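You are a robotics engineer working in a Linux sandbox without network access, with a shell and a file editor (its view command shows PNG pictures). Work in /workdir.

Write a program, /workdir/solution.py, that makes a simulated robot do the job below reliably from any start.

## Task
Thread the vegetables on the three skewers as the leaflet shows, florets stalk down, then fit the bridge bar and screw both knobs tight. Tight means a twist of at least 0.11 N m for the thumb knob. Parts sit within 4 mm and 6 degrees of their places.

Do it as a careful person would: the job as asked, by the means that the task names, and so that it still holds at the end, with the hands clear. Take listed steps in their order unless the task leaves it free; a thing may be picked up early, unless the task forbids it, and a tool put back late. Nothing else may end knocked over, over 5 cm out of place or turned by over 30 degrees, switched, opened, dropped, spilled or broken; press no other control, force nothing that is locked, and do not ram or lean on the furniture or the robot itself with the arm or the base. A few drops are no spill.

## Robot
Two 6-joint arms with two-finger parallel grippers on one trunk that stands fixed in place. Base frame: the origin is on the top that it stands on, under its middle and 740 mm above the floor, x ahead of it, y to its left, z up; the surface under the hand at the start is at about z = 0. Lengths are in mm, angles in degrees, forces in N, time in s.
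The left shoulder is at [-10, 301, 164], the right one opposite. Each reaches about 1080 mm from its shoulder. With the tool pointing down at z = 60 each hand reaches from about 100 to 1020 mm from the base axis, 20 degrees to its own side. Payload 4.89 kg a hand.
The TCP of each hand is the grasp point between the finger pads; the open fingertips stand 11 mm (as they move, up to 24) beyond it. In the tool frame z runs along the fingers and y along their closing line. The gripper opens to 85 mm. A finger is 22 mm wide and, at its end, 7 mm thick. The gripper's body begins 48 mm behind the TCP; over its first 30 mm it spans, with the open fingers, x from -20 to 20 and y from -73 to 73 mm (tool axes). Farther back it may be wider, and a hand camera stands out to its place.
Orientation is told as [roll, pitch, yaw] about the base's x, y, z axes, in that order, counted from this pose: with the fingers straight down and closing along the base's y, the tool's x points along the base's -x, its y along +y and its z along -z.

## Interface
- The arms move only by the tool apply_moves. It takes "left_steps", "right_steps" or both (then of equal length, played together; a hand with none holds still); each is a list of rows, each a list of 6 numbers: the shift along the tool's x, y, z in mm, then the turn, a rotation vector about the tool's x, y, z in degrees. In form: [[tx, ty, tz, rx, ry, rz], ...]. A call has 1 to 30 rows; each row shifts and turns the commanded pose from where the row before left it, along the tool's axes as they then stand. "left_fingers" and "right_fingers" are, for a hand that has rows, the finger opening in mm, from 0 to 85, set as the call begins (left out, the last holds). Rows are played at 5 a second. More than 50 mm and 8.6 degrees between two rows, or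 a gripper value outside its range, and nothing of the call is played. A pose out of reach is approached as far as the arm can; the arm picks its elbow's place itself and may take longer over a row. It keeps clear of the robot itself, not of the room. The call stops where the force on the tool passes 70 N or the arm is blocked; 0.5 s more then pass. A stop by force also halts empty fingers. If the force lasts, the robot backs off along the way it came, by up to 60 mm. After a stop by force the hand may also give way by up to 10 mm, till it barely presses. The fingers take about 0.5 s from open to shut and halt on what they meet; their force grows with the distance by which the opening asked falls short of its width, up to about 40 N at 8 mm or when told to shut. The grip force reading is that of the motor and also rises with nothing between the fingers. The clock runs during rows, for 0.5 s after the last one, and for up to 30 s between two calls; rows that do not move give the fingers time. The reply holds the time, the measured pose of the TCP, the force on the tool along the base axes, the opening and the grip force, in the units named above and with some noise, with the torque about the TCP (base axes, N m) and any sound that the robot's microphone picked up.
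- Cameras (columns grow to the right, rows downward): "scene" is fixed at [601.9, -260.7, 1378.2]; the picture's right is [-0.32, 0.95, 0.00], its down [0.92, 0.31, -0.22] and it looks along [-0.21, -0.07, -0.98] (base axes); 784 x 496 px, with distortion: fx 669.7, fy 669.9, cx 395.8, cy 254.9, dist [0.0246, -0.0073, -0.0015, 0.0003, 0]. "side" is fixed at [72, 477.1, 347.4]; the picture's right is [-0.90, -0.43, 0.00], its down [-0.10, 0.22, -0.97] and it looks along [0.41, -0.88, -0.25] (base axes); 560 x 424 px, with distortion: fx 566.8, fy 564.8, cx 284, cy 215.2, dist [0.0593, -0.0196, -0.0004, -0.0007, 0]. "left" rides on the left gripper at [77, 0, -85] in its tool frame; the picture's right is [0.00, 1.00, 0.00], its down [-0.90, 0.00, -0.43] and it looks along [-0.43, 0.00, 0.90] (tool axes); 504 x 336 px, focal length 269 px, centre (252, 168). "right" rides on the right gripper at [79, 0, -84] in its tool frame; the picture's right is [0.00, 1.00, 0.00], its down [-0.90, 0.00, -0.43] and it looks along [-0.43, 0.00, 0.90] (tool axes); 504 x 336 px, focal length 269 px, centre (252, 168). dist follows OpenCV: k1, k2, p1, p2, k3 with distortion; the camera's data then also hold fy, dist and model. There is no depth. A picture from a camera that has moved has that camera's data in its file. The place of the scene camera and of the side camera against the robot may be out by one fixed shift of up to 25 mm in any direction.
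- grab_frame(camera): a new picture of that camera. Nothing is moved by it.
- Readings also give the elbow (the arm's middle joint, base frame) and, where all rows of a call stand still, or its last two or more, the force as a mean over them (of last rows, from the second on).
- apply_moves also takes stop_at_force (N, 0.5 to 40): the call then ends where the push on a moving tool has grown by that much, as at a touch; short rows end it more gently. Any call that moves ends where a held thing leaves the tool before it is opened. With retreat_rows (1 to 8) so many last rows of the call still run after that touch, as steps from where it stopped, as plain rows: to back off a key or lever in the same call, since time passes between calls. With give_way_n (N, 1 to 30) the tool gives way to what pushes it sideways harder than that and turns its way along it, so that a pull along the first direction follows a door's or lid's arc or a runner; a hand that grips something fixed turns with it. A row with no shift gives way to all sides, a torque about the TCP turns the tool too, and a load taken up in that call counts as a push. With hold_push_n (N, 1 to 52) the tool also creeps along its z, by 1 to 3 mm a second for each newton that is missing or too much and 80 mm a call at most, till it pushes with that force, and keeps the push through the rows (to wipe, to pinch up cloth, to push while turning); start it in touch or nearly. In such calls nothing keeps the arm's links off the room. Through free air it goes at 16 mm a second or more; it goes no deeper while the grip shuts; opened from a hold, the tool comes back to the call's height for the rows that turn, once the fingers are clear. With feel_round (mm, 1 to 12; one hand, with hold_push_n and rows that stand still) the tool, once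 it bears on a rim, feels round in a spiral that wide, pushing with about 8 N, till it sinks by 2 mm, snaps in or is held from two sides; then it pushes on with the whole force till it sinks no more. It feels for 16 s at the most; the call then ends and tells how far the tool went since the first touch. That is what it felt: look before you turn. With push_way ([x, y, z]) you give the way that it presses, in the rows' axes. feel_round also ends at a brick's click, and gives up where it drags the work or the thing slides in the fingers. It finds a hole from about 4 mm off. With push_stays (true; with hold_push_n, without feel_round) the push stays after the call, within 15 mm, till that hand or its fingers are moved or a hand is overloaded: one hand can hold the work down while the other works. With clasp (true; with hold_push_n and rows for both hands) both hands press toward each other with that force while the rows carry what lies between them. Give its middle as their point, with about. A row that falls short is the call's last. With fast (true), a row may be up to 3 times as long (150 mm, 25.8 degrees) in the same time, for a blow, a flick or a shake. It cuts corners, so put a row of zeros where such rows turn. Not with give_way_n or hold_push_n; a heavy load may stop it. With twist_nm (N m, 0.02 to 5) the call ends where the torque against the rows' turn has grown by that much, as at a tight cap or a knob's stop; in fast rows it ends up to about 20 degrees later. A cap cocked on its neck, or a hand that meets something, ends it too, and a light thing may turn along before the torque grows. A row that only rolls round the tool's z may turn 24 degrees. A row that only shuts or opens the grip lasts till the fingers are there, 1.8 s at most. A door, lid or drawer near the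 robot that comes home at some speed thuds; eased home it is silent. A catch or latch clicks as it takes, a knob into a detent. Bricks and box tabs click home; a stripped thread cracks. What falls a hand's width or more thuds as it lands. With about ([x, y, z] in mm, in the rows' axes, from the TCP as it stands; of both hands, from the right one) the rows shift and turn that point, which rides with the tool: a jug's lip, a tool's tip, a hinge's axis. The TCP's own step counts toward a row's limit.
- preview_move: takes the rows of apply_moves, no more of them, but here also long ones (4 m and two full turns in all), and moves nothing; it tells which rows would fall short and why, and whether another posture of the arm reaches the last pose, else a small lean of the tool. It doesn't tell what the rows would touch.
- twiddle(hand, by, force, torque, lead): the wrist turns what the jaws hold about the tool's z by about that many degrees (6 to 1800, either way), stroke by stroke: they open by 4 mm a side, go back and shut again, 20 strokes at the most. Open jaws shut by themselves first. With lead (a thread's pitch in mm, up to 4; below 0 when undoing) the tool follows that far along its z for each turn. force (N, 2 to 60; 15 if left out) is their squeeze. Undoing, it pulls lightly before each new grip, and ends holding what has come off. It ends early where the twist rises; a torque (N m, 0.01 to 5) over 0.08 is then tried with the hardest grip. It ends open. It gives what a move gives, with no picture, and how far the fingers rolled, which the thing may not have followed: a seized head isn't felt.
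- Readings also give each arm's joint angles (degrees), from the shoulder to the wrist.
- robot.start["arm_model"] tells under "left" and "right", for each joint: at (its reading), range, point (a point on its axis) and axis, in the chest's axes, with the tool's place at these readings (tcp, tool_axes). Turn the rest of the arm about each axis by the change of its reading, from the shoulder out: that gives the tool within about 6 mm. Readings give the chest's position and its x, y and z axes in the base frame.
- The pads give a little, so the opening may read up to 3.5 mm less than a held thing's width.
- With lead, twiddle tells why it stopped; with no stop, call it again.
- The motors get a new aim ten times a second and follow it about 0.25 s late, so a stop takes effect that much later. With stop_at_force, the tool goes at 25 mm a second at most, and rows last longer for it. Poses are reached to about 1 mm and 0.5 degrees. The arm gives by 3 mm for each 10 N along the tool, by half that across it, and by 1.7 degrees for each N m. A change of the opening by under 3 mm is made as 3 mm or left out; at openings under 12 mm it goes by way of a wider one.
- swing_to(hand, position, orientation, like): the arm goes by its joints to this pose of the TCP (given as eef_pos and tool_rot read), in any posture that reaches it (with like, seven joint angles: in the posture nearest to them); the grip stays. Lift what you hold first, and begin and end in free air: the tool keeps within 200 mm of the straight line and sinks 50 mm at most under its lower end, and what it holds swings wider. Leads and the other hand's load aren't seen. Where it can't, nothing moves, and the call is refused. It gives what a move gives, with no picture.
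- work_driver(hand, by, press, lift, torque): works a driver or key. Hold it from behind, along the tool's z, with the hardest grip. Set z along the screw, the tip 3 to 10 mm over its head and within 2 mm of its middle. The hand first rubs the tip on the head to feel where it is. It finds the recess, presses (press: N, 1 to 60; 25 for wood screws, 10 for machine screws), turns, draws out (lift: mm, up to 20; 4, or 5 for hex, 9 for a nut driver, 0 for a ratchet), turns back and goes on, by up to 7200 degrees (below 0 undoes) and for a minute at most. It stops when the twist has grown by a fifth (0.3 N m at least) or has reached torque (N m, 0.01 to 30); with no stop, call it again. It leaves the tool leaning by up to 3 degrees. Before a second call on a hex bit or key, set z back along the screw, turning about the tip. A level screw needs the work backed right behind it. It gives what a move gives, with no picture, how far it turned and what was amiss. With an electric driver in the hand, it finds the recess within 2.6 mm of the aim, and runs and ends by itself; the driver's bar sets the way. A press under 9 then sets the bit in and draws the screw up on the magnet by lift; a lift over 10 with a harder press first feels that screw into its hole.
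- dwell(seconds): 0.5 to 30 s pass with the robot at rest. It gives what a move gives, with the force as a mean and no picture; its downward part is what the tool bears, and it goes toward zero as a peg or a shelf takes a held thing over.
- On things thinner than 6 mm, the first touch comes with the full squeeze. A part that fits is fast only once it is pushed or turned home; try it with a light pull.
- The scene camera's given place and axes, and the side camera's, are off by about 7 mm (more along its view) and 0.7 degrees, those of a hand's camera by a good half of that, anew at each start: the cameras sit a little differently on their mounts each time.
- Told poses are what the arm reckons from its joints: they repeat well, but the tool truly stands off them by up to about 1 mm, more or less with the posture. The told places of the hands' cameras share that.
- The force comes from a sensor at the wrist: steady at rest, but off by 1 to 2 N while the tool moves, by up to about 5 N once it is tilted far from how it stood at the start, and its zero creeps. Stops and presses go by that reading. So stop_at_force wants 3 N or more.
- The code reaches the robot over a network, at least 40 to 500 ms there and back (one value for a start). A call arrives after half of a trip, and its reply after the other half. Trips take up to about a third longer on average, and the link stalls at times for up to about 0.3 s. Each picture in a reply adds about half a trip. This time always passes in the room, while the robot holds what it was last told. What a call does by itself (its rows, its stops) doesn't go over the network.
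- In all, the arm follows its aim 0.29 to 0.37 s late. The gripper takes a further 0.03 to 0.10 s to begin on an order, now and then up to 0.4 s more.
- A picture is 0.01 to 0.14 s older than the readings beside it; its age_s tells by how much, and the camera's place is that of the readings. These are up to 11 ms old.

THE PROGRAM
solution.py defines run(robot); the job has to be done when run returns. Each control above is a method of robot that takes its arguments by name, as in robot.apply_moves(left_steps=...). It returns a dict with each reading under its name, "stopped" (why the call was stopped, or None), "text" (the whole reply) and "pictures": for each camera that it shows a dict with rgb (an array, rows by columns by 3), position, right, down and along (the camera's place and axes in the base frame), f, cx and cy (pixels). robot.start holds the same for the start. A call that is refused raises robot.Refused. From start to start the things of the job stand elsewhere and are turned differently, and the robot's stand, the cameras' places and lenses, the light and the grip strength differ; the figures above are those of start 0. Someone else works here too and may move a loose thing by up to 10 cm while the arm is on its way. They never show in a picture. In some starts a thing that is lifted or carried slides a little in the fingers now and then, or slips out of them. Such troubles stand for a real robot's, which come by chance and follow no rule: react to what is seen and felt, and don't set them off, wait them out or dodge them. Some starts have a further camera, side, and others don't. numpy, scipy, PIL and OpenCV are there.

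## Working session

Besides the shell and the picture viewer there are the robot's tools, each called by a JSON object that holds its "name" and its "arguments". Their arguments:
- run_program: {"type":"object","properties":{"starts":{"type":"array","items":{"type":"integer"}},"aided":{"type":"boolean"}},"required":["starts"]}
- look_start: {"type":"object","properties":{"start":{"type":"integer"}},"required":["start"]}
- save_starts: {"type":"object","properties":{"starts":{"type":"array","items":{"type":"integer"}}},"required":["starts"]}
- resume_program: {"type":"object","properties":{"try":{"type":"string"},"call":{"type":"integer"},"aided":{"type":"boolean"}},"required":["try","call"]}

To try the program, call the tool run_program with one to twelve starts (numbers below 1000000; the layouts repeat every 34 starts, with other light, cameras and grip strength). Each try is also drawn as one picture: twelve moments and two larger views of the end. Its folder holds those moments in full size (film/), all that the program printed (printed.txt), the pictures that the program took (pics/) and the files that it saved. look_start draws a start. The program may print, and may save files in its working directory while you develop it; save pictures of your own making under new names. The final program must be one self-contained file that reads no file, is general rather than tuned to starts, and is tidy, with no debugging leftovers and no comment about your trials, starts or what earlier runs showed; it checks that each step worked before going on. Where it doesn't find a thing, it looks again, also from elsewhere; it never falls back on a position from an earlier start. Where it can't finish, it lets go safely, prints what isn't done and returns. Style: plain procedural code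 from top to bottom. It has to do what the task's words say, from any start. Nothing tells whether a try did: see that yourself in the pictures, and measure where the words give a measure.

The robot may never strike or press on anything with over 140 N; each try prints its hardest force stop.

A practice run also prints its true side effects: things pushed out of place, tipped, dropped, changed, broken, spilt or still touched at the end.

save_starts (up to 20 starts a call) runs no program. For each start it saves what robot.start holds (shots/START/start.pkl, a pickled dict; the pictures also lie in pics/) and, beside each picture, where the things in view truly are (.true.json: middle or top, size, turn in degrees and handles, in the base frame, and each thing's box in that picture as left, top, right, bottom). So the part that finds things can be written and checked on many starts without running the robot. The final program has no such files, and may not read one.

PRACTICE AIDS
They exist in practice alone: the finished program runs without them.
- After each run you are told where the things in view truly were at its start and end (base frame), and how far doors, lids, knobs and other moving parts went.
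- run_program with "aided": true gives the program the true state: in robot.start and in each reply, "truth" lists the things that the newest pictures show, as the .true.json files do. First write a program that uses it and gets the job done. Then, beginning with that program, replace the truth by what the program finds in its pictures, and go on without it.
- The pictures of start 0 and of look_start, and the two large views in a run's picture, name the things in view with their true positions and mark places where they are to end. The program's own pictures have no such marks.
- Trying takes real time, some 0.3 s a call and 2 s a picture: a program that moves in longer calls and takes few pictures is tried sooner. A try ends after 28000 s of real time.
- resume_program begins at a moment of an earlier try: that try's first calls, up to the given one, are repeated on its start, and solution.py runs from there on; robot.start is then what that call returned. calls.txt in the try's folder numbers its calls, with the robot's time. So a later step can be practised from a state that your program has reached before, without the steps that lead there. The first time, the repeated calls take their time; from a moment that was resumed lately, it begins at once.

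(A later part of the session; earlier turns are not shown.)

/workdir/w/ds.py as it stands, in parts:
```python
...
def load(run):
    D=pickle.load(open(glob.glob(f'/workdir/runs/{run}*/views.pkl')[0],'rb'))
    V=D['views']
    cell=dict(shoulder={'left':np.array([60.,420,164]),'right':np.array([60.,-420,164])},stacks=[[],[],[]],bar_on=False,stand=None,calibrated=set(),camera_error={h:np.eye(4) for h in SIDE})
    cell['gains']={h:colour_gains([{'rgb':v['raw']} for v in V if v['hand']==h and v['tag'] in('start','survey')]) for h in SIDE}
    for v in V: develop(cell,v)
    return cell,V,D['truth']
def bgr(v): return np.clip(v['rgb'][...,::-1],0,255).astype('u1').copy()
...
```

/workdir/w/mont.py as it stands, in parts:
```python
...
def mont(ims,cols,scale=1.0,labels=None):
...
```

```bash
cd /workdir; ls -la . src w runs | head -80; cat src/a_head.py src/b_arm.py
```

```text
.:
total 60
drwxr-xr-x  8 agent agent  4096 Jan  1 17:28 .
drwxr-xr-x 22 root  root   4096 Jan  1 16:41 ..
drwxr-xr-x  2 agent agent  4096 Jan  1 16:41 pics
drwxr-xr-x  8 agent agent  4096 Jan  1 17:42 runs
drwxr-xr-x 36 agent agent  4096 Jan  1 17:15 shots
-rw-r--r--  1 agent agent 26325 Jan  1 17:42 solution.py
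drwxr-xr-x  2 agent agent  4096 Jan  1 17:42 src
drwxr-xr-x  3 agent agent  4096 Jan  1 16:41 start0
drwxr-xr-x  2 agent agent  4096 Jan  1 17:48 w

runs:
total 32
drwxr-xr-x 8 agent agent 4096 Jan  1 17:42 .
drwxr-xr-x 8 agent agent 4096 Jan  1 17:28 ..
drwxr-xr-x 4 agent agent 4096 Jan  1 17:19 003_start12
drwxr-xr-x 4 agent agent 4096 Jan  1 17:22 004_start12
drwxr-xr-x 4 agent agent 4096 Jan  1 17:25 005_start0
drwxr-xr-x 4 agent agent 4096 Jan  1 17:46 006_start20
drwxr-xr-x 4 agent agent 4096 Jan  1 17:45 006_start3
drwxr-xr-x 4 agent agent 4096 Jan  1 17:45 006_start6

src:
total 36
drwxr-xr-x 2 agent agent  4096 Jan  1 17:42 .
drwxr-xr-x 8 agent agent  4096 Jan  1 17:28 ..
-rw-r--r-- 1 agent agent  2151 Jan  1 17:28 a_head.py
-rw-r--r-- 1 agent agent 14707 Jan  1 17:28 b_arm.py
-rw-r--r-- 1 agent agent  6732 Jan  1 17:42 c_view.py

w:
total 12680
drwxr-xr-x 2 agent agent    4096 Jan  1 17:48 .
drwxr-xr-x 8 agent agent    4096 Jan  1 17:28 ..
-rw-r--r-- 1 agent agent 2417464 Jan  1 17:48 a.png
-rw-r--r-- 1 agent agent 1349000 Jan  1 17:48 b.png
-rw-r--r-- 1 agent agent 4574431 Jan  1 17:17 c.png
-rw-r--r-- 1 agent agent    1147 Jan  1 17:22 cam.py
-rw-r--r-- 1 agent agent 4583740 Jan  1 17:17 d.png
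-rw-r--r-- 1 agent agent    2735 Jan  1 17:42 dev_data.py
-rw-r--r-- 1 agent agent     963 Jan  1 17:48 ds.py
-rw-r--r-- 1 agent agent    1131 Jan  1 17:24 kin0.py
-rw-r--r-- 1 agent agent    2423 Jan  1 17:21 lib0.py
-rw-r--r-- 1 agent agent     731 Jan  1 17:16 mont.py
-rw-r--r-- 1 agent agent     969 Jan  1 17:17 stat.py
-rw-r--r-- 1 agent agent    2162 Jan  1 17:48 t_cal.py
-rw-r--r-- 1 agent agent    2175 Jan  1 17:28 t_plan.py
-rw-r--r-- 1 agent agent     327 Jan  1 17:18 truth.py
"""Thread the vegetables on the three skewers, fit the bridge bar and screw both knobs tight.

Lengths are in mm, angles in degrees. A pose is a 4 x 4 matrix in the base frame. A part's own
frame lies in its middle, with z along its hole.
"""
import itertools

import cv2
import numpy as np
from scipy import ndimage, optimize
from scipy.sparse import csgraph
from scipy.spatial.transform import Rotation

UP = np.array([0.0, 0.0, 1.0])
TOOL_DOWN = np.diag([-1.0, 1.0, -1.0])

# The leaflet's steps 2 to 5, each from the reader's left to the right.
LAYERS = [("corn", "courgette", "pepper"),
          ("pepper", "floret", "courgette"),
          ("courgette", "corn", "floret"),
          ("floret", "pepper", "corn")]

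HEIGHT = {"corn": 22.0, "courgette": 20.0, "pepper": 12.0, "floret": 32.0, "knob": 17.0, "bar": 10.0}
WIDTH = {"corn": 43.0, "courgette": 40.0, "pepper": 36.0, "floret": 41.0, "knob": 27.0, "bar": 22.0}
BAR_LENGTH = 164.0
SKEWER_PITCH = 66.0
SKEWER_TOP = 124.0
COLLAR_TOP = 16.0
BOARD_TOP = 8.0


# ---------------------------------------------------------------- poses

def unit(v):
    return v / np.maximum(np.linalg.norm(v, axis=-1, keepdims=True), 1e-9)


def make_pose(place, axes=np.eye(3)):
    place, axes = np.asarray(place, float), np.asarray(axes, float)
    pose = np.zeros(np.broadcast_shapes(place.shape[:-1], axes.shape[:-2]) + (4, 4))
    pose[..., :3, :3], pose[..., :3, 3], pose[..., 3, 3] = axes, place, 1.0
    return pose


def turn(vector):
    return Rotation.from_rotvec(vector, degrees=True).as_matrix()


def turn_between(axes, other):
    return Rotation.from_matrix(axes.T @ other).as_rotvec(degrees=True)


def shifted(pose, by):
    return make_pose(pose[..., :3, 3] + by, pose[..., :3, :3])


def carry(pose, points):
    return points @ np.swapaxes(pose[..., :3, :3], -1, -2) + pose[..., None, :3, 3]


def tool_axes(roll, pitch, yaw):
    return Rotation.from_euler("xyz", [roll, pitch, yaw], degrees=True).as_matrix() @ TOOL_DOWN


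def heading(pose):
    return np.degrees(np.arctan2(pose[1, 0], pose[0, 0]))


def tilt(pose):
    return np.degrees(np.arccos(np.clip(pose[..., 2, 2], -1, 1)))


# ---------------------------------------------------------------- the arms and what they must keep clear of

SIDE = {"left": -1, "right": 1}
OTHER = {"left": "right", "right": "left"}
UPPER_ARM, FOREARM, WRIST_OFFSET, WRIST_LINK, TOOL_LENGTH = 425.0, 392.0, 134.0, 100.0, 242.0
JOINT_LOW = np.array([-165.0, -90.0, 16.0, -60.0, 22.0, -171.0])
JOINT_HIGH = np.array([165.0, 108.0, 161.0, 265.0, 158.0, 171.0])
JOINT_SWEEP = np.array([10.0, 10.0, 8.0, 5.0, 4.0, 1.5])
PARKED = {"left": np.array([-15.0, -15.0, 95.0, 80.0, 90.0, 0.0]),
          "right": np.array([75.0, 0.0, 40.0, 40.0, 90.0, 0.0])}
PALM = -48.0
MAST = [((0, 0, 0), (0, 0, 90), 50), ((65, 0, 112), (-115, 0, 112), 40), ((5, 0, 115), (-250, 0, 1050), 30)]


def fingertip(opening):
    """How far the fingertips stand beyond the TCP."""
    return np.sqrt(57.5 ** 2 - (opening / 2 - 5.5) ** 2) - 33.0


def arm_links(cell, hand, joints):
    """The tool's poses, and the links as (end, end, radius), for rows of joint angles."""
    q, side = np.radians(np.atleast_2d(joints)), SIDE[hand]
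    swing = side * q[:, 0]
    ahead = np.stack([np.cos(swing), np.sin(swing), 0 * swing], 1)
    across = side * np.cross(UP, ahead)
    pitch = q[:, 1] + q[:, 2] - q[:, 3]
    upper, fore, link = [np.sin(a)[:, None] * ahead + np.cos(a)[:, None] * UP
                         for a in (q[:, 1], q[:, 1] + q[:, 2], pitch + np.pi / 2)]
    shoulder = cell["shoulder"][hand] + 0 * ahead
    elbow = shoulder + UPPER_ARM * upper
    wrist1 = elbow + FOREARM * fore
    wrist2 = wrist1 + WRIST_OFFSET * across
    wrist3 = wrist2 + WRIST_LINK * link
    bend = np.stack([pitch, -side * (q[:, 4] - np.pi / 2), -side * q[:, 5]], 1)
    axes = (Rotation.from_rotvec(swing[:, None] * UP) * Rotation.from_euler("YXZ", bend)).as_matrix() @ TOOL_DOWN
    along = axes[:, :, 2]
    links = [(shoulder - 130 * UP, shoulder + 30 * UP, 64), (shoulder, shoulder + 168 * across, 64),
             (shoulder + 138 * across, elbow + 138 * across, 54), (elbow + 168 * across, elbow + 10 * across, 64),
             (elbow + 7 * across, wrist1 + 7 * across, 43), (wrist1 - 28 * across, wrist2, 43),
             (wrist2 - 33 * link, wrist3, 43), (wrist3 - 33 * along, wrist3 + 125 * along, 42)]
    return make_pose(wrist3 + TOOL_LENGTH * along, axes), links


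def solve_joints(cell, hand, poses):
    """Joint angles for these tool poses, and which of the poses are in reach."""
    poses, side = np.reshape(poses, (-1, 4, 4)), SIDE[hand]
    wrist = poses[:, :3, 3] - TOOL_LENGTH * poses[:, :3, 2] - cell["shoulder"][hand]
    out = np.sqrt(np.maximum(wrist[:, 0] ** 2 + wrist[:, 1] ** 2 - WRIST_OFFSET ** 2, 0))
    swing = np.arctan2(wrist[:, 1], wrist[:, 0]) - side * np.arctan2(WRIST_OFFSET, out)
    m = Rotation.from_rotvec(-swing[:, None] * UP).as_matrix() @ poses[:, :3, :3] @ TOOL_DOWN
    pitch = np.arctan2(m[:, 0, 2], m[:, 2, 2])
    r, z = out - WRIST_LINK * np.cos(pitch), wrist[:, 2] + WRIST_LINK * np.sin(pitch)
    elbow = np.arccos(np.clip((r * r + z * z - UPPER_ARM ** 2 - FOREARM ** 2) / (2 * UPPER_ARM * FOREARM), -1, 1))
    lift = np.arctan2(r, z) - np.arctan2(FOREARM * np.sin(elbow), UPPER_ARM + FOREARM * np.cos(elbow))
    q = np.degrees(np.stack([side * swing, lift, elbow, lift + elbow - pitch,
                             np.pi / 2 + side * np.arcsin(np.clip(m[:, 1, 2], -1, 1)),
                             -side * np.arctan2(m[:, 1, 0], m[:, 1, 1])], 1))
    return q, (out > 70) & np.all((q >= JOINT_LOW) & (q <= JOINT_HIGH), axis=1)


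def hand_balls(opening):
    """Balls (x, y, z, radius) in the tool frame that cover the gripper; the fingers' come first."""
    y, tip = opening / 2, fingertip(opening)
    balls = [(x, s * (y + 6), tip - back, 6.5) for s in (-1, 1) for x in (-5, 5) for back in (6.5, 17, 28)]
    for s in (-1, 1):
        balls += [(0, s * (y + 9), tip - 44, 15), (0, s * (y + 22), tip - 52, 14), (0, s * 55, -82, 17),
                  (0, s * (y + 77) / 2, (tip - 134) / 2, 15), (0, s * (y + 20) / 2, (tip - 128) / 2, 21),
                  (0, s * 20, -76, 27), (-42, s * 9, -92, 18), (-42, s * 9, -112, 18)]
    return np.array(balls + [(81, 0, -99, 23), (52, 0, -114, 14)], float)


def load_balls(kind, grip):
    """Balls in the tool frame that cover a held part."""
    if kind == "bar":
        middles, radius = [(x, 0, 0) for x in np.linspace(-72, 72, 9)], 13.0
    else:
        radius = min(HEIGHT[kind], 20.0) / 2 + 1
        ring = WIDTH[kind] / 2 - radius + 2
        middles = [(ring * np.cos(a), ring * np.sin(a), z) for a in np.arange(8) * np.pi / 4
                   for z in {radius - 1 - HEIGHT[kind] / 2, HEIGHT[kind] / 2 - radius + 1}]
    return np.c_[carry(grip, np.array(middles, float)), np.full(len(middles), radius)]


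def rod_distance(points, end, other_end):
    along = np.asarray(other_end, float) - end
    offset = points - end
    share = np.clip(np.sum(offset * along, -1) / np.maximum(np.sum(along * along, -1), 1e-9), 0, 1)
    return np.linalg.norm(offset - share[..., None] * along, axis=-1)


def skewer_foot(stand, index):
    return carry(stand, np.array([[(index - 1) * SKEWER_PITCH, 0.0, 0.0]]))[0]


def room_distance(cell, points):
    """Distance from the walls, from the standing leaflets and from the mast."""
    x, y, z = np.moveaxis(points, -1, 0)
    gap = np.minimum(cell["far_wall"] - x, y - cell["side_wall"])
    for front, low, high in cell["leaflets"]:
        beside = np.maximum(np.maximum(low - y, y - high), 0)
        slope = np.maximum((front - x) * 0.89 + z * 0.45, np.maximum(z - 270, front - x))
        gap = np.minimum(gap, np.where(slope > 0, np.hypot(slope, beside), np.where(beside > 0, beside, slope)))
    for end, other_end, radius in MAST:
        gap = np.minimum(gap, rod_distance(points, np.array(end), other_end) - radius)
    return gap


def stand_distance(cell, points, spare=None):
    """Distance from the stand and from what is threaded on it, but for the skewer that is worked on."""
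    if cell["stand"] is None:
        return np.full(points.shape[:-1], np.inf)
    x, y, z = np.moveaxis((points - cell["stand"][:3, 3]) @ cell["stand"][:3, :3], -1, 0)
    gap = np.hypot(np.hypot(np.maximum(abs(x) - 105, 0), np.maximum(abs(y) - 50, 0)), np.maximum(z - 14, 0))
    gap = np.where(gap > 0, gap, z - 14)
    for index, stack in enumerate(cell["stacks"]):
        if index != spare:
            off = np.hypot(x - (index - 1) * SKEWER_PITCH, y)
            top = COLLAR_TOP + sum(HEIGHT[kind] for kind in stack)
            for radius, height in ((14.0, 132.0) if cell["bar_on"] else (3.5, SKEWER_TOP), (23.0 if stack else 12.0, top)):
                gap = np.minimum(gap, np.hypot(np.maximum(off - radius, 0), np.maximum(z - height, 0)))
    return gap


def clearance(cell, hand, joints, opening, load=None, spare=None, floor=0.0):
    """For each row of joint angles, the least room that is left beyond the usual margins."""
    pose, links = arm_links(cell, hand, joints)
    balls = hand_balls(opening) if load is None else np.vstack([hand_balls(opening), load])
    points, radii = [carry(pose, balls[:, :3])], [balls[:, 3]]
    for (end, other_end, radius), count in zip(links[:0:-1], (6, 5, 6, 10, 5, 10, 4)):
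        points.append(end[:, None] + np.linspace(0, 1, count)[:, None] * (other_end - end)[:, None])
        radii.append(np.full(count, radius + 8.0))
    points, radii = np.concatenate(points, 1), np.concatenate(radii)
    gap = np.minimum(room_distance(cell, points) - 6, stand_distance(cell, points, spare) - 2)
    gap = np.minimum(gap, points[..., 2] - floor)
    other_pose, other_links = arm_links(cell, OTHER[hand], joints_of(cell, OTHER[hand]))
    hand_rod = (other_pose[:, :3, 3] - 30 * other_pose[:, :3, 2], other_pose[:, :3, 3] - 90 * other_pose[:, :3, 2], 95)
    for end, other_end, radius in other_links + [hand_rod]:
        gap = np.minimum(gap, rod_distance(points, end[0], other_end[0]) - radius - 6)
    for count, own in ((len(balls) + 11, links[:3]), (len(balls), links[3:6])):
        for end, other_end, radius in own:
            near = rod_distance(points[:, :count], end[:, None], other_end[:, None]) - radius - 4
            gap[:, :count] = np.minimum(gap[:, :count], near)
    for shoulder in cell["shoulder"].values():
        off = np.linalg.norm(points[..., :2] - shoulder[:2], axis=-1)
        gap = np.minimum(gap, np.hypot(np.maximum(off - 80, 0), np.maximum(points[..., 2] - 30, 0)))
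    return np.min(gap - radii, axis=1)


def joint_line(start, end, step=12.0):
    count = max(1, int(np.ceil(np.linalg.norm((end - start) * JOINT_SWEEP) / step)))
    return start + np.linspace(0, 1, count + 1)[:, None] * (end - start)


def find_path(cell, hand, goal, opening, load=None):
    """Postures that lead from where the arm is to the goal through free air, or None."""
    start = joints_of(cell, hand)
    ends = np.array([start, goal])
    end_room = clearance(cell, hand, ends, opening, load, floor=50.0)

    def free(a, b):
        line = joint_line(a, b)
        away = np.linalg.norm((line[:, None] - ends) * JOINT_SWEEP, axis=2)
        wanted = np.minimum(12.0, np.min(end_room - 1.5 + 0.04 * away, axis=1))
        wrist = arm_links(cell, hand, line)[1][7][0] - cell["shoulder"][hand]
        if np.any(np.hypot(wrist[:, 0], wrist[:, 1]) < 1.1 * WRIST_OFFSET):
            return False
        return bool(np.all(clearance(cell, hand, line, opening, load, floor=50.0) >= wanted))

    if free(start, goal):
        return [start, goal]
    dice = np.random.default_rng(0)
    poses = arm_links(cell, hand, ends)[0]
    raised, reached = solve_joints(cell, hand, [shifted(poses, [-back, 0, up]) for up in (40, 90, 160) for back in (0, 60)])
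    nodes = np.vstack([ends, raised[reached]])
    blocked = set()
    for spread in (0.3, 0.7, 1.2, 1.8):
        extra = start + dice.random((300, 6)) * (goal - start) + spread * dice.normal(size=(300, 6)) * [25, 25, 25, 25, 15, 30]
        extra[:, 3] = extra[:, 1] + extra[:, 2] - spread * dice.normal(size=300) * 20
        extra = extra[np.all((extra > JOINT_LOW) & (extra < JOINT_HIGH), axis=1)]
        nodes = np.vstack([nodes, extra[clearance(cell, hand, extra, opening, load, floor=50.0) > 15][:40]])
        cost = np.linalg.norm((nodes[:, None] - nodes) * JOINT_SWEEP, axis=2) + 60
        checked = set()
        for _ in range(400):
            for a, b in blocked:
                cost[a, b] = cost[b, a] = 0
            before = csgraph.dijkstra(cost, indices=1, return_predecessors=True)[1]
            if before[0] < 0:
                break
            chain = [0]
            while chain[-1] != 1:
                chain.append(before[chain[-1]])
            for edge in zip(chain, chain[1:]):
                if edge not in checked and not free(nodes[edge[0]], nodes[edge[1]]):
                    blocked.add(edge)
                    break
                checked.add(edge)
            else:
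                return list(nodes[chain])
    return None


def straight_line(start, end, step=45.0):
    spin = turn_between(start[:3, :3], end[:3, :3])
    shift = end[:3, 3] - start[:3, 3]
    count = max(1, int(np.ceil(max(np.linalg.norm(shift) / step, np.linalg.norm(spin) / 8.0))))
    share = np.arange(1, count + 1)[:, None] / count
    return make_pose(start[:3, 3] + share * shift, start[:3, :3] @ turn(share * spin))


# ---------------------------------------------------------------- moving

STILL = [0.0] * 6


def joints_of(cell, hand):
    return np.delete(cell["reading"][hand + "_joint angles"], 2).astype(float)


def pose_of(cell, hand):
    return make_pose(cell["reading"][hand + "_eef_pos"], tool_axes(*cell["reading"][hand + "_tool_rot"]))


def opening_of(cell, hand):
    return cell["reading"][hand + "_gripper_width"]


def rows_along(start, poses):
    steps = np.linalg.inv(np.concatenate([[start], poses[:-1]])) @ poses
    return np.c_[steps[:, :3, 3], Rotation.from_matrix(steps[:, :3, :3]).as_rotvec(degrees=True)].tolist()


def play(cell, hand, rows, fingers=None, **options):
    """Plays the rows. Returns why they were stopped, or None."""
    if fingers is not None:
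        options[hand + "_fingers"] = float(np.clip(fingers, 0, 85))
    for first in range(0, len(rows), 30):
        cell["reading"] = cell["robot"].apply_moves(**{hand + "_steps": rows[first:first + 30]}, **options)
        if cell["reading"]["stopped"]:
            break
    return cell["reading"]["stopped"]


def set_fingers(cell, hand, opening):
    play(cell, hand, [STILL] * 3, opening)


def move_straight(cell, hand, pose, step=45.0, **options):
    start = pose_of(cell, hand)
    return play(cell, hand, rows_along(start, straight_line(start, pose, step)) + [STILL] * 2, **options)


def path_poses(cell, hand, path):
    """The tool's poses along a chain of postures, each a row's length from the last."""
    fine = arm_links(cell, hand, np.vstack([joint_line(a, b, 3.0)[1:] for a, b in zip(path, path[1:])]))[0]
    steps = np.array(rows_along(fine[0], fine))
    length = np.cumsum(np.maximum(np.linalg.norm(steps[:, :3], axis=1) / 42, np.linalg.norm(steps[:, 3:], axis=1) / 7.2))
    marks = np.linspace(0, length[-1], int(np.ceil(length[-1])) + 1)[1:] if length[-1] > 0 else length[-1:]
    return fine[np.minimum(np.searchsorted(length, marks), len(fine) - 1)]


def robot_agrees(cell, hand, poses):
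    """Asks the robot whether it can go through these poses without meeting itself."""
    keep = np.unique(np.linspace(0, len(poses) - 1, min(len(poses), 30)).round().astype(int))
    try:
        reply = cell["robot"].preview_move(**{hand + "_steps": rows_along(pose_of(cell, hand), poses[keep])})
    except cell["robot"].Refused:
        return True
    return "fall short" not in reply["text"]


def travel(cell, hand, goal, fingers=None, load=None, onward=None):
    """Takes the tool through free air to a pose. Returns whether it got there."""
    joints, reached = solve_joints(cell, hand, goal)
    path = find_path(cell, hand, joints[0], max(opening_of(cell, hand), fingers or 0), load) if reached[0] else None
    if path is None:
        return False
    poses = path_poses(cell, hand, path)
    if not robot_agrees(cell, hand, poses if onward is None else np.concatenate([poses, onward])):
        return False
    poses = np.concatenate([straight_line(pose_of(cell, hand), poses[0]), poses[1:]])
    stopped = play(cell, hand, rows_along(pose_of(cell, hand), poses) + [STILL] * 2, fingers)
    return not stopped and np.linalg.norm(pose_of(cell, hand)[:3, 3] - goal[:3, 3]) < 8


def park(cell, hand):
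    if np.abs(joints_of(cell, hand) - PARKED[hand]).max() < 4:
        return True
    return travel(cell, hand, arm_links(cell, hand, PARKED[hand])[0][0])
```

```bash
cd /workdir; cat src/c_view.py; cat w/ds.py w/dev_data.py w/t_cal.py w/truth.py w/mont.py
```

```text
# ---------------------------------------------------------------- pictures

WOOD_TINT = np.array([0.22, -0.28])


def camera_pose(picture):
    axes = np.array([picture["right"], picture["down"], picture["along"]], float).T
    return make_pose(picture["position"], Rotation.from_matrix(axes).as_matrix())


def project(view, points):
    local = (points - view["eye"][:3, 3]) @ view["eye"][:3, :3]
    return view["f"] * local[..., :2] / np.maximum(local[..., 2:], 1.0) + view["middle"]


def rays(view, pixels):
    flat = (np.asarray(pixels, float) - view["middle"]) / view["f"]
    return unit(np.concatenate([flat, np.ones_like(flat[..., :1])], -1)) @ view["eye"][:3, :3].T


def on_level(view, pixels, z):
    way = rays(view, pixels)
    return view["eye"][:3, 3] + way * (z - view["eye"][2, 3]) / np.minimum(way[..., 2:], -1e-3)


def sample(image, pixels, outside=0.0):
    """The image's values at these places, between the pixels too."""
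    pixels = np.asarray(pixels, float)
    where = [pixels[..., 1] - 0.5, pixels[..., 0] - 0.5]
    planes = [ndimage.map_coordinates(plane, where, order=1, cval=outside)
              for plane in np.moveaxis(np.atleast_3d(image), -1, 0)]
    return planes[0] if image.ndim == 2 else np.stack(planes, -1)


def fill_hull(image, pixels, value=1):
    hull = cv2.convexHull(np.clip((pixels - 0.5) * 16, -3e5, 3e5).round().astype(np.int32))
    cv2.fillConvexPoly(image, hull, value, shift=4)


def colour_gains(pictures):
    """Gains that make white neutral and give the table its usual brightness."""
    pixels = np.vstack([cv2.blur(picture["rgb"].astype(np.float32), (5, 5))[::3, ::3].reshape(-1, 3) for picture in pictures])
    pixels = pixels[(pixels.max(1) > 60) & (pixels.max(1) < 245)] + 1
    tint = np.log(pixels[:, ::2] / pixels[:, 1:2])
    counts = ndimage.gaussian_filter(np.histogram2d(*tint.T, bins=200, range=[[-1, 1], [-1, 1]])[0], 2.5)
    pairs = counts * np.roll(counts, -np.round(WOOD_TINT * 100).astype(int), (0, 1))
    white = (np.array(np.unravel_index(np.argmax(pairs), pairs.shape)) - 99.5) / 100
    wood = np.linalg.norm(tint - white - WOOD_TINT, axis=1) < 0.08
    return np.exp([-white[0], 0, -white[1]]) * 105 / np.median(pixels[wood, 1])


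def finger_cover(view):
    """The pixels that the hand's own fingers hide."""
    y, tip = view["opening"] / 2, fingertip(view["opening"])
    cover = np.zeros(view["raw"].shape[:2], np.uint8)
    for side in (-1, 1):
        for wide, ys, zs in ((11, (0, 8), (0, -38)), (9, (0, 13), (-7, -38)), (16, (1, 34), (-38, -60))):
            corners = [(x, side * (y + b), tip + c) for x in (-wide, wide) for b in ys for c in zs]
            fill_hull(cover, project(view, carry(view["tool"], np.array(corners))))
    return cover


def make_view(cell, hand, picture):
    """A hand camera's picture with even colours and with the camera's corrected place."""
    view = {"hand": hand, "raw": picture["rgb"], "told": camera_pose(picture), "f": picture["f"],
            "middle": np.array([picture["cx"], picture["cy"]]), "tool": pose_of(cell, hand),
            "opening": opening_of(cell, hand),
            "arms": [(end[0], other_end[0], radius) for arm in SIDE
                     for end, other_end, radius in arm_links(cell, arm, joints_of(cell, arm))[1][:4 if arm == hand else 8]]}
    develop(cell, view)
    return view


def develop(cell, view):
    hand = view["hand"]
    view["eye"] = view["told"] @ cell["camera_error"][hand]
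    view["rgb"] = view["raw"].astype(np.float32) * cell["gains"][hand].astype(np.float32)
    soft = cv2.GaussianBlur(view["rgb"], (0, 0), 0.8) + 4
    view["red"], view["blue"] = np.log(soft[..., 0] / soft[..., 1]), np.log(soft[..., 2] / soft[..., 1])
    view["light"] = soft[..., 1]
    margin = 5 if hand in cell["calibrated"] else 25
    view["free"] = 1 - cv2.dilate(finger_cover(view), cv2.getStructuringElement(cv2.MORPH_ELLIPSE, (margin, margin)))


def look(cell, hand):
    return make_view(cell, hand, cell["robot"].grab_frame(camera=hand)["pictures"][hand])


def is_wood(view):
    return (np.hypot(view["red"] - 0.23, (view["blue"] + 0.29) / 1.5) < 0.105) & (view["light"] > 25) & (view["light"] < 175)


def sight_is_free(cell, hand, joints, target):
    """For rows of joint angles: whether nothing big stands between the hand's camera and the target."""
    pose, links = arm_links(cell, hand, joints)
    eye = (pose @ cell["mount"][hand])[:, :3, 3]
    line = target + np.linspace(0.12, 0.9, 12)[:, None] * (eye - target)[:, None]
    gap = room_distance(cell, line)
    if cell["stand"] is not None and np.linalg.norm(target - cell["stand"][:3, 3]) > 75:
        gap = np.minimum(gap, stand_distance(cell, line) + 6)
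    for end, other_end, radius in links[:4] + arm_links(cell, OTHER[hand], joints_of(cell, OTHER[hand]))[1]:
        gap = np.minimum(gap, rod_distance(line, end[:, None], other_end[:, None]) - radius)
    return gap.min(axis=1) > 14


def viewpoints(cell, hand, target, distance, earlier=(), slant=25.0):
    """Tool poses that show the target from a side other than the earlier views', the handiest first."""
    mount = cell["mount"][hand]
    axes = np.array([tool_axes(roll, pitch, yaw) for yaw in range(-180, 180, 20) for pitch in (-35, -18, 0, 22, 45)
                     for roll in (-25, 0, 25)])
    spots = unit(np.array([[x, y, 1.0] for x in (-0.4, 0, 0.4) for y in (-0.25, 0.0)])) * distance
    ways = (axes @ mount[:3, :3] @ spots.T).transpose(0, 2, 1).reshape(-1, 3)
    axes, off_middle = np.repeat(axes, len(spots), axis=0), np.tile(np.linalg.norm(spots[:, :2], axis=1) / distance, len(axes))
    poses = make_pose(target - ways - axes @ mount[:3, 3], axes)
    joints, good = solve_joints(cell, hand, poses)
    steep = np.degrees(np.arccos(-ways[:, 2] / distance))
    cost = (np.linalg.norm((joints - joints_of(cell, hand)) * JOINT_SWEEP, axis=1) / 25 + abs(steep - slant)
            + 15 * off_middle + 0.2 * np.degrees(np.arccos(np.clip(-axes[:, 2, 2], -1, 1))))
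    for view in earlier:
        apart = np.degrees(np.arccos(np.clip(unit(ways) @ unit(target - view["eye"][:3, 3]), -1, 1)))
        cost += 2.5 * np.maximum(42 - apart, 0)
    order = [k for k in np.argsort(cost) if good[k] and steep[k] < 58][:500]
    if not order:
        return poses[:0], cost[:0]
    good = (clearance(cell, hand, joints[order], 85.0, floor=52.0) > 5) & sight_is_free(cell, hand, joints[order], target)
    return poses[order][good], cost[order][good]


def look_at(cell, hand, target, distance, earlier=(), slant=25.0, fingers=85.0):
    for pose in viewpoints(cell, hand, target, distance, earlier, slant)[0][:40:8]:
        if travel(cell, hand, pose, fingers):
            return look(cell, hand)
    return None


import sys,pickle,glob,os
sys.path.insert(0,'/workdir/w')
from mont import mont
for f in sorted(glob.glob('/workdir/src/[a-y]_*.py')): exec(compile(open(f).read(),f,'exec'))
def load(run):
    D=pickle.load(open(glob.glob(f'/workdir/runs/{run}*/views.pkl')[0],'rb'))
    V=D['views']
    cell=dict(shoulder={'left':np.array([60.,420,164]),'right':np.array([60.,-420,164])},stacks=[[],[],[]],bar_on=False,stand=None,calibrated=set(),camera_error={h:np.eye(4) for h in SIDE})
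    cell['gains']={h:colour_gains([{'rgb':v['raw']} for v in V if v['hand']==h and v['tag'] in('start','survey')]) for h in SIDE}
    for v in V: develop(cell,v)
    return cell,V,D['truth']
def bgr(v): return np.clip(v['rgb'][...,::-1],0,255).astype('u1').copy()
def crop(v,c,r=45,k=2,im=None):
    u=project(v,np.array(c,float))
    return cv2.resize(cv2.getRectSubPix(bgr(v) if im is None else im,(2*r,2*r),(float(u[0]-.5),float(u[1]-.5))),None,fx=k,fy=k,interpolation=cv2.INTER_CUBIC)
import pickle
def run(robot):
    st=robot.start
    cell=dict(robot=robot,reading=st,shoulder={h:np.array(st['arm_model'][h]['point'][0])+st['chest position'] for h in SIDE},stacks=[[],[],[]],bar_on=False,stand=None,calibrated=set(),
      camera_error={h:np.eye(4) for h in SIDE},gains={h:colour_gains([st['pictures'][h]]) for h in SIDE})
    cell['mount']={h:np.linalg.inv(pose_of(cell,h))@camera_pose(st['pictures'][h]) for h in SIDE}
    T=st['truth'];S=[t for t in T if t['name']=='roasting stand'][0]
    nom=min((-140,-240,-440,-540),key=lambda n:abs(n-S['centre'][1]))
    cell.update(far_wall=740,side_wall=nom-400,leaflets=[(510,nom-215,nom+275),(570,nom+530,nom+960)],stand=make_pose(S['centre'][:2]+[0],turn([0,0,S['yaw']%180-180])))
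    V=[]
    def keep(v,tag,**k):
        if v is None: print('no view',tag);return
        V.append(dict({a:b for a,b in v.items() if a in('hand','raw','told','f','middle','tool','opening','arms')},tag=tag,**k))
    for h in SIDE: keep(make_view(cell,h,st['pictures'][h]),'start')
    KIND={'corn':'corn','pepp':'pepper','cour':'courgette','core':'floret','thum':'knob','brid':'bar'}
    todo=[t for t in T if t['name'][:4] in KIND]
    for h in ('left','right'):
        if h=='right' and nom>-200: break
        if not park(cell,OTHER[h]): print('park failed',cell['reading']['stopped'])
        y0=230 if h=='left' else -300
        ys=np.linspace(y0,max(nom-400+110,-560 if h=='left' else -2000),4 if h=='left' else 3)
        ys=ys if h=='left' else ys[1:]
        for k,(x,yy) in enumerate(((470,ys),(200,ys[::-1]))):
            for y in yy:
                keep(look_at(cell,h,np.array([x,y,0.]),400,slant=10),'survey')
        c=np.array([350,-100 if h=='left' else -330,270.])
        for yaw,w,d in ((0,85,0),(-55,55,0),(55,25,0),(0,55,90)):
            if travel(cell,h,make_pose(c+[0,d,0],tool_axes(0,-10,0)@turn([0,0,yaw])),w): keep(look(cell,h),'calib')
            else: print('calib move failed',h,yaw)
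        c=np.array(S['centre'],float)
        for yaw,z in ((0,155),(50,175)):
            if travel(cell,h,make_pose([c[0],c[1],z],tool_axes(0,0,S['yaw']%180-90+yaw)),40): keep(look(cell,h),'stand')
        for t in sorted(todo,key=lambda t:-t['centre'][1]):
            c=np.array(t['centre'],float);vs=[]
            if h=='left' and nom<-200 and c[1]<-480: continue
            for k in range(2):
                v=look_at(cell,h,c,185 if t['name'][:4]!='brid' else 220,vs)
                keep(v,KIND[t['name'][:4]],truth=t)
                if v is None: break
                vs.append(v)
            if vs: todo.remove(t)
    pickle.dump(dict(views=V,truth=T),open('views.pkl','wb'))
    print(len(V),'views; left out',[(t['name'],t['centre']) for t in todo])
from ds import *
import time
def twist(x): return make_pose(x[:3],turn(x[3:]))
def feats(v):
    g=np.clip(v['rgb'].mean(2),0,255).astype('u1')
    k,d=cv2.SIFT_create(900,contrastThreshold=0.02,enable_precise_upscale=True).detectAndCompute(g,cv2.erode(v['free'],np.ones((9,9),'u1')))
    return np.array([p.pt for p in k])+.5,d
def matches(V):
    F=[feats(v) for v in V];M=[]
    for i,j in itertools.combinations(range(len(V)),2):
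        if F[i][1] is None or F[j][1] is None or len(F[j][0])<3: continue
        m=[a for a,b in cv2.BFMatcher().knnMatch(F[i][1],F[j][1],k=2) if a.distance<0.72*b.distance]
        if len(m)<12 or np.linalg.norm(V[i]['told'][:3,3]-V[j]['told'][:3,3])<30: continue
        n=lambda v,p:unit(np.c_[(p-v['middle'])/v['f'],np.ones(len(p))])
        M.append((i,j,n(V[i],F[i][0][[a.queryIdx for a in m]]),n(V[j],F[j][0][[a.trainIdx for a in m]])))
    return M
def resid(x,V,M,df=0):
    D=twist(x[:6]);out=[]
    for i,j,a,b in M:
        if len(x)>6: a=unit(a*[1,1,1+x[6]/100]);b=unit(b*[1,1,1+x[6]/100])
        A=V[i]['told']@D;B=V[j]['told']@D;t=unit(B[:3,3]-A[:3,3]);a=a@A[:3,:3].T;b=b@B[:3,:3].T
        na=np.cross(t,a);nb=np.cross(t,b)
        out.append(269*np.sum(na*b,1)/np.sqrt(np.sum(na*na+nb*nb,1)+1e-9)*min(1,(40/len(a))**.5))
    return np.concatenate(out)
def cal(V,M=None,n=6):
    M=M or matches(V);x=np.zeros(n)
    for sc in (2,0.3):
        x=optimize.least_squares(lambda x:np.r_[resid(x,V,M),0.2*x[:6]/[3,3,3,.3,.3,.3]],x,loss='cauchy',f_scale=sc).x
    r=resid(x,V,M)
    return x,len(M),len(r),np.median(abs(r))
if __name__=='__main__':
  np.set_printoptions(precision=2,suppress=True)
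  for r,h in(('006_start3','left'),('006_start6','left'),('006_start20','left'),('006_start20','right')):
    cell,V,T=load(r);V=[v for v in V if v['hand']==h]
    M=matches(V)
    print(r,h,'mount',(np.linalg.inv(V[0]['tool'])@V[0]['told'])[:3,3])
    print('  all',*cal(V,M));print('  all+f',*cal(V,M,7))
    for tags in(('calib',),('survey','start'),('calib','survey','start'),('calib','survey','start','stand')):
        print('  ',tags,*cal(V,[m for m in M if V[m[0]]['tag'] in tags and V[m[1]]['tag'] in tags]))
import json,glob,pickle,numpy as np
def things(s):
    th={}
    for f in glob.glob(f'/workdir/shots/{s}/pics/*.true.json'):
        for t in json.load(open(f))['things']:
            th[(t['name'],tuple(t['centre']))]=t
    return list(th.values())
def start(s): return pickle.load(open(f'/workdir/shots/{s}/start.pkl','rb'))
import sys,cv2,numpy as np
def mont(ims,cols,scale=1.0,labels=None):
    ims=[cv2.resize(i,None,fx=scale,fy=scale,interpolation=cv2.INTER_CUBIC if scale>1 else cv2.INTER_AREA) for i in ims]
    h=max(i.shape[0] for i in ims);w=max(i.shape[1] for i in ims)
    rows=(len(ims)+cols-1)//cols
    o=np.zeros((rows*h,cols*w,3),np.uint8)
    for k,i in enumerate(ims):
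        r,c=divmod(k,cols);o[r*h:r*h+i.shape[0],c*w:c*w+i.shape[1]]=i
        if labels: cv2.putText(o,str(labels[k]),(c*w+3,r*h+16),0,0.55,(0,255,255),2)
    return o
if __name__=='__main__':
    out,cols,scale=sys.argv[1],int(sys.argv[2]),float(sys.argv[3])
    fs=sys.argv[4:]
    cv2.imwrite(out,mont([cv2.imread(f) for f in fs],cols,scale,[f[-28:] for f in fs]))
```

```bash
cd /workdir/w; cat > t1.py <<'E'
from ds import *
cell,V,T=load('006_start20')
print([(v['hand'][0],v['tag']) for v in V])
ims=[bgr(v) for v in V if v['tag'] in('start','survey','calib','stand')]
cv2.imwrite('a.png',mont(ims[:24],4,0.8,[v['hand'][0]+v['tag'] for v in V if v['tag'] in('start','survey','calib','stand')]))
for t in T: print({k:t[k] for k in t if k!='box'})
E
python t1.py
```

```text
[('l', 'start'), ('r', 'start'), ('l', 'survey'), ('l', 'survey'), ('l', 'survey'), ('l', 'survey'), ('l', 'survey'), ('l', 'survey'), ('l', 'survey'), ('l', 'survey'), ('l', 'calib'), ('l', 'calib'), ('l', 'calib'), ('l', 'calib'), ('l', 'courgette'), ('l', 'courgette'), ('l', 'corn'), ('l', 'corn'), ('l', 'courgette'), ('l', 'courgette'), ('l', 'corn'), ('l', 'corn'), ('l', 'corn'), ('l', 'corn'), ('l', 'courgette'), ('l', 'courgette'), ('r', 'survey'), ('r', 'survey'), ('r', 'survey'), ('r', 'survey'), ('r', 'calib'), ('r', 'calib'), ('r', 'calib'), ('r', 'calib'), ('r', 'stand'), ('r', 'stand'), ('r', 'knob'), ('r', 'knob'), ('r', 'bar'), ('r', 'bar'), ('r', 'pepper'), ('r', 'pepper'), ('r', 'floret'), ('r', 'floret'), ('r', 'pepper'), ('r', 'pepper'), ('r', 'floret'), ('r', 'floret'), ('r', 'knob'), ('r', 'knob'), ('r', 'floret'), ('r', 'floret'), ('r', 'pepper'), ('r', 'pepper')]
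{'name': 'roasting stand', 'centre': [368.0, -540.0, 62.0], 'size': [210.0, 100.0, 124.0], 'yaw': -90.0, 'tilt': 0, 'foot_top_z': [0.0, 124.0]}
{'name': 'corn cob round', 'centre': [431.0, -263.0, 19.0], 'size': [43.0, 41.0, 22.0], 'yaw': -155.0, 'tilt': 0, 'foot_top_z': [8.0, 30.0]}
{'name': 'pepper square', 'centre': [189.0, -557.0, 6.0], 'size': [36.0, 36.0, 12.0], 'yaw': 98.0, 'tilt': 0, 'foot_top_z': [0.0, 12.0]}
{'name': 'courgette round', 'centre': [459.0, -425.0, 10.0], 'size': [40.0, 38.0, 20.0], 'yaw': -22.0, 'tilt': 0, 'foot_top_z': [0.0, 20.0]}
{'name': 'cored floret', 'centre': [119.0, -786.0, 16.0], 'size': [41.0, 39.0, 32.0], 'yaw': -42.0, 'tilt': 0, 'foot_top_z': [0.0, 32.0]}
{'name': 'courgette round', 'centre': [425.0, -136.0, 10.0], 'size': [40.0, 38.0, 20.0], 'yaw': -171.0, 'tilt': 0, 'foot_top_z': [0.0, 20.0]}
{'name': 'cored floret', 'centre': [129.0, -678.0, 16.0], 'size': [41.0, 39.0, 32.0], 'yaw': -23.0, 'tilt': 0, 'foot_top_z': [0.0, 32.0]}
{'name': 'corn cob round', 'centre': [432.0, -338.0, 19.0], 'size': [43.0, 41.0, 22.0], 'yaw': 36.0, 'tilt': 0, 'foot_top_z': [8.0, 30.0]}
{'name': 'pepper square', 'centre': [201.0, -835.0, 6.0], 'size': [36.0, 36.0, 12.0], 'yaw': 160.0, 'tilt': 0, 'foot_top_z': [0.0, 12.0]}
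{'name': 'pepper square', 'centre': [208.0, -628.0, 6.0], 'size': [36.0, 36.0, 12.0], 'yaw': -67.0, 'tilt': 0, 'foot_top_z': [0.0, 12.0]}
{'name': 'courgette round', 'centre': [350.0, -337.0, 18.0], 'size': [40.0, 38.0, 20.0], 'yaw': 116.0, 'tilt': 0, 'foot_top_z': [8.0, 28.0]}
{'name': 'cored floret', 'centre': [274.0, -558.0, 16.0], 'size': [41.0, 39.0, 32.0], 'yaw': -70.0, 'tilt': 0, 'foot_top_z': [0.0, 32.0]}
{'name': 'corn cob round', 'centre': [209.0, -374.0, 17.0], 'size': [43.0, 41.0, 22.0], 'yaw': 112.0, 'tilt': 20, 'foot_top_z': [-2.0, 37.0]}
{'name': 'bridge bar', 'centre': [459.0, -553.0, 5.0], 'size': [164.0, 22.0, 10.0], 'yaw': -89.0, 'tilt': 0, 'foot_top_z': [0.0, 10.0]}
{'name': 'thumb knob', 'centre': [210.0, -493.0, 9.0], 'size': [27.0, 27.0, 17.0], 'yaw': 34.0, 'tilt': 0, 'foot_top_z': [0.0, 17.0]}
{'name': 'thumb knob', 'centre': [198.0, -699.0, 9.0], 'size': [27.0, 27.0, 17.0], 'yaw': -7.0, 'tilt': 0, 'foot_top_z': [0.0, 17.0]}
```

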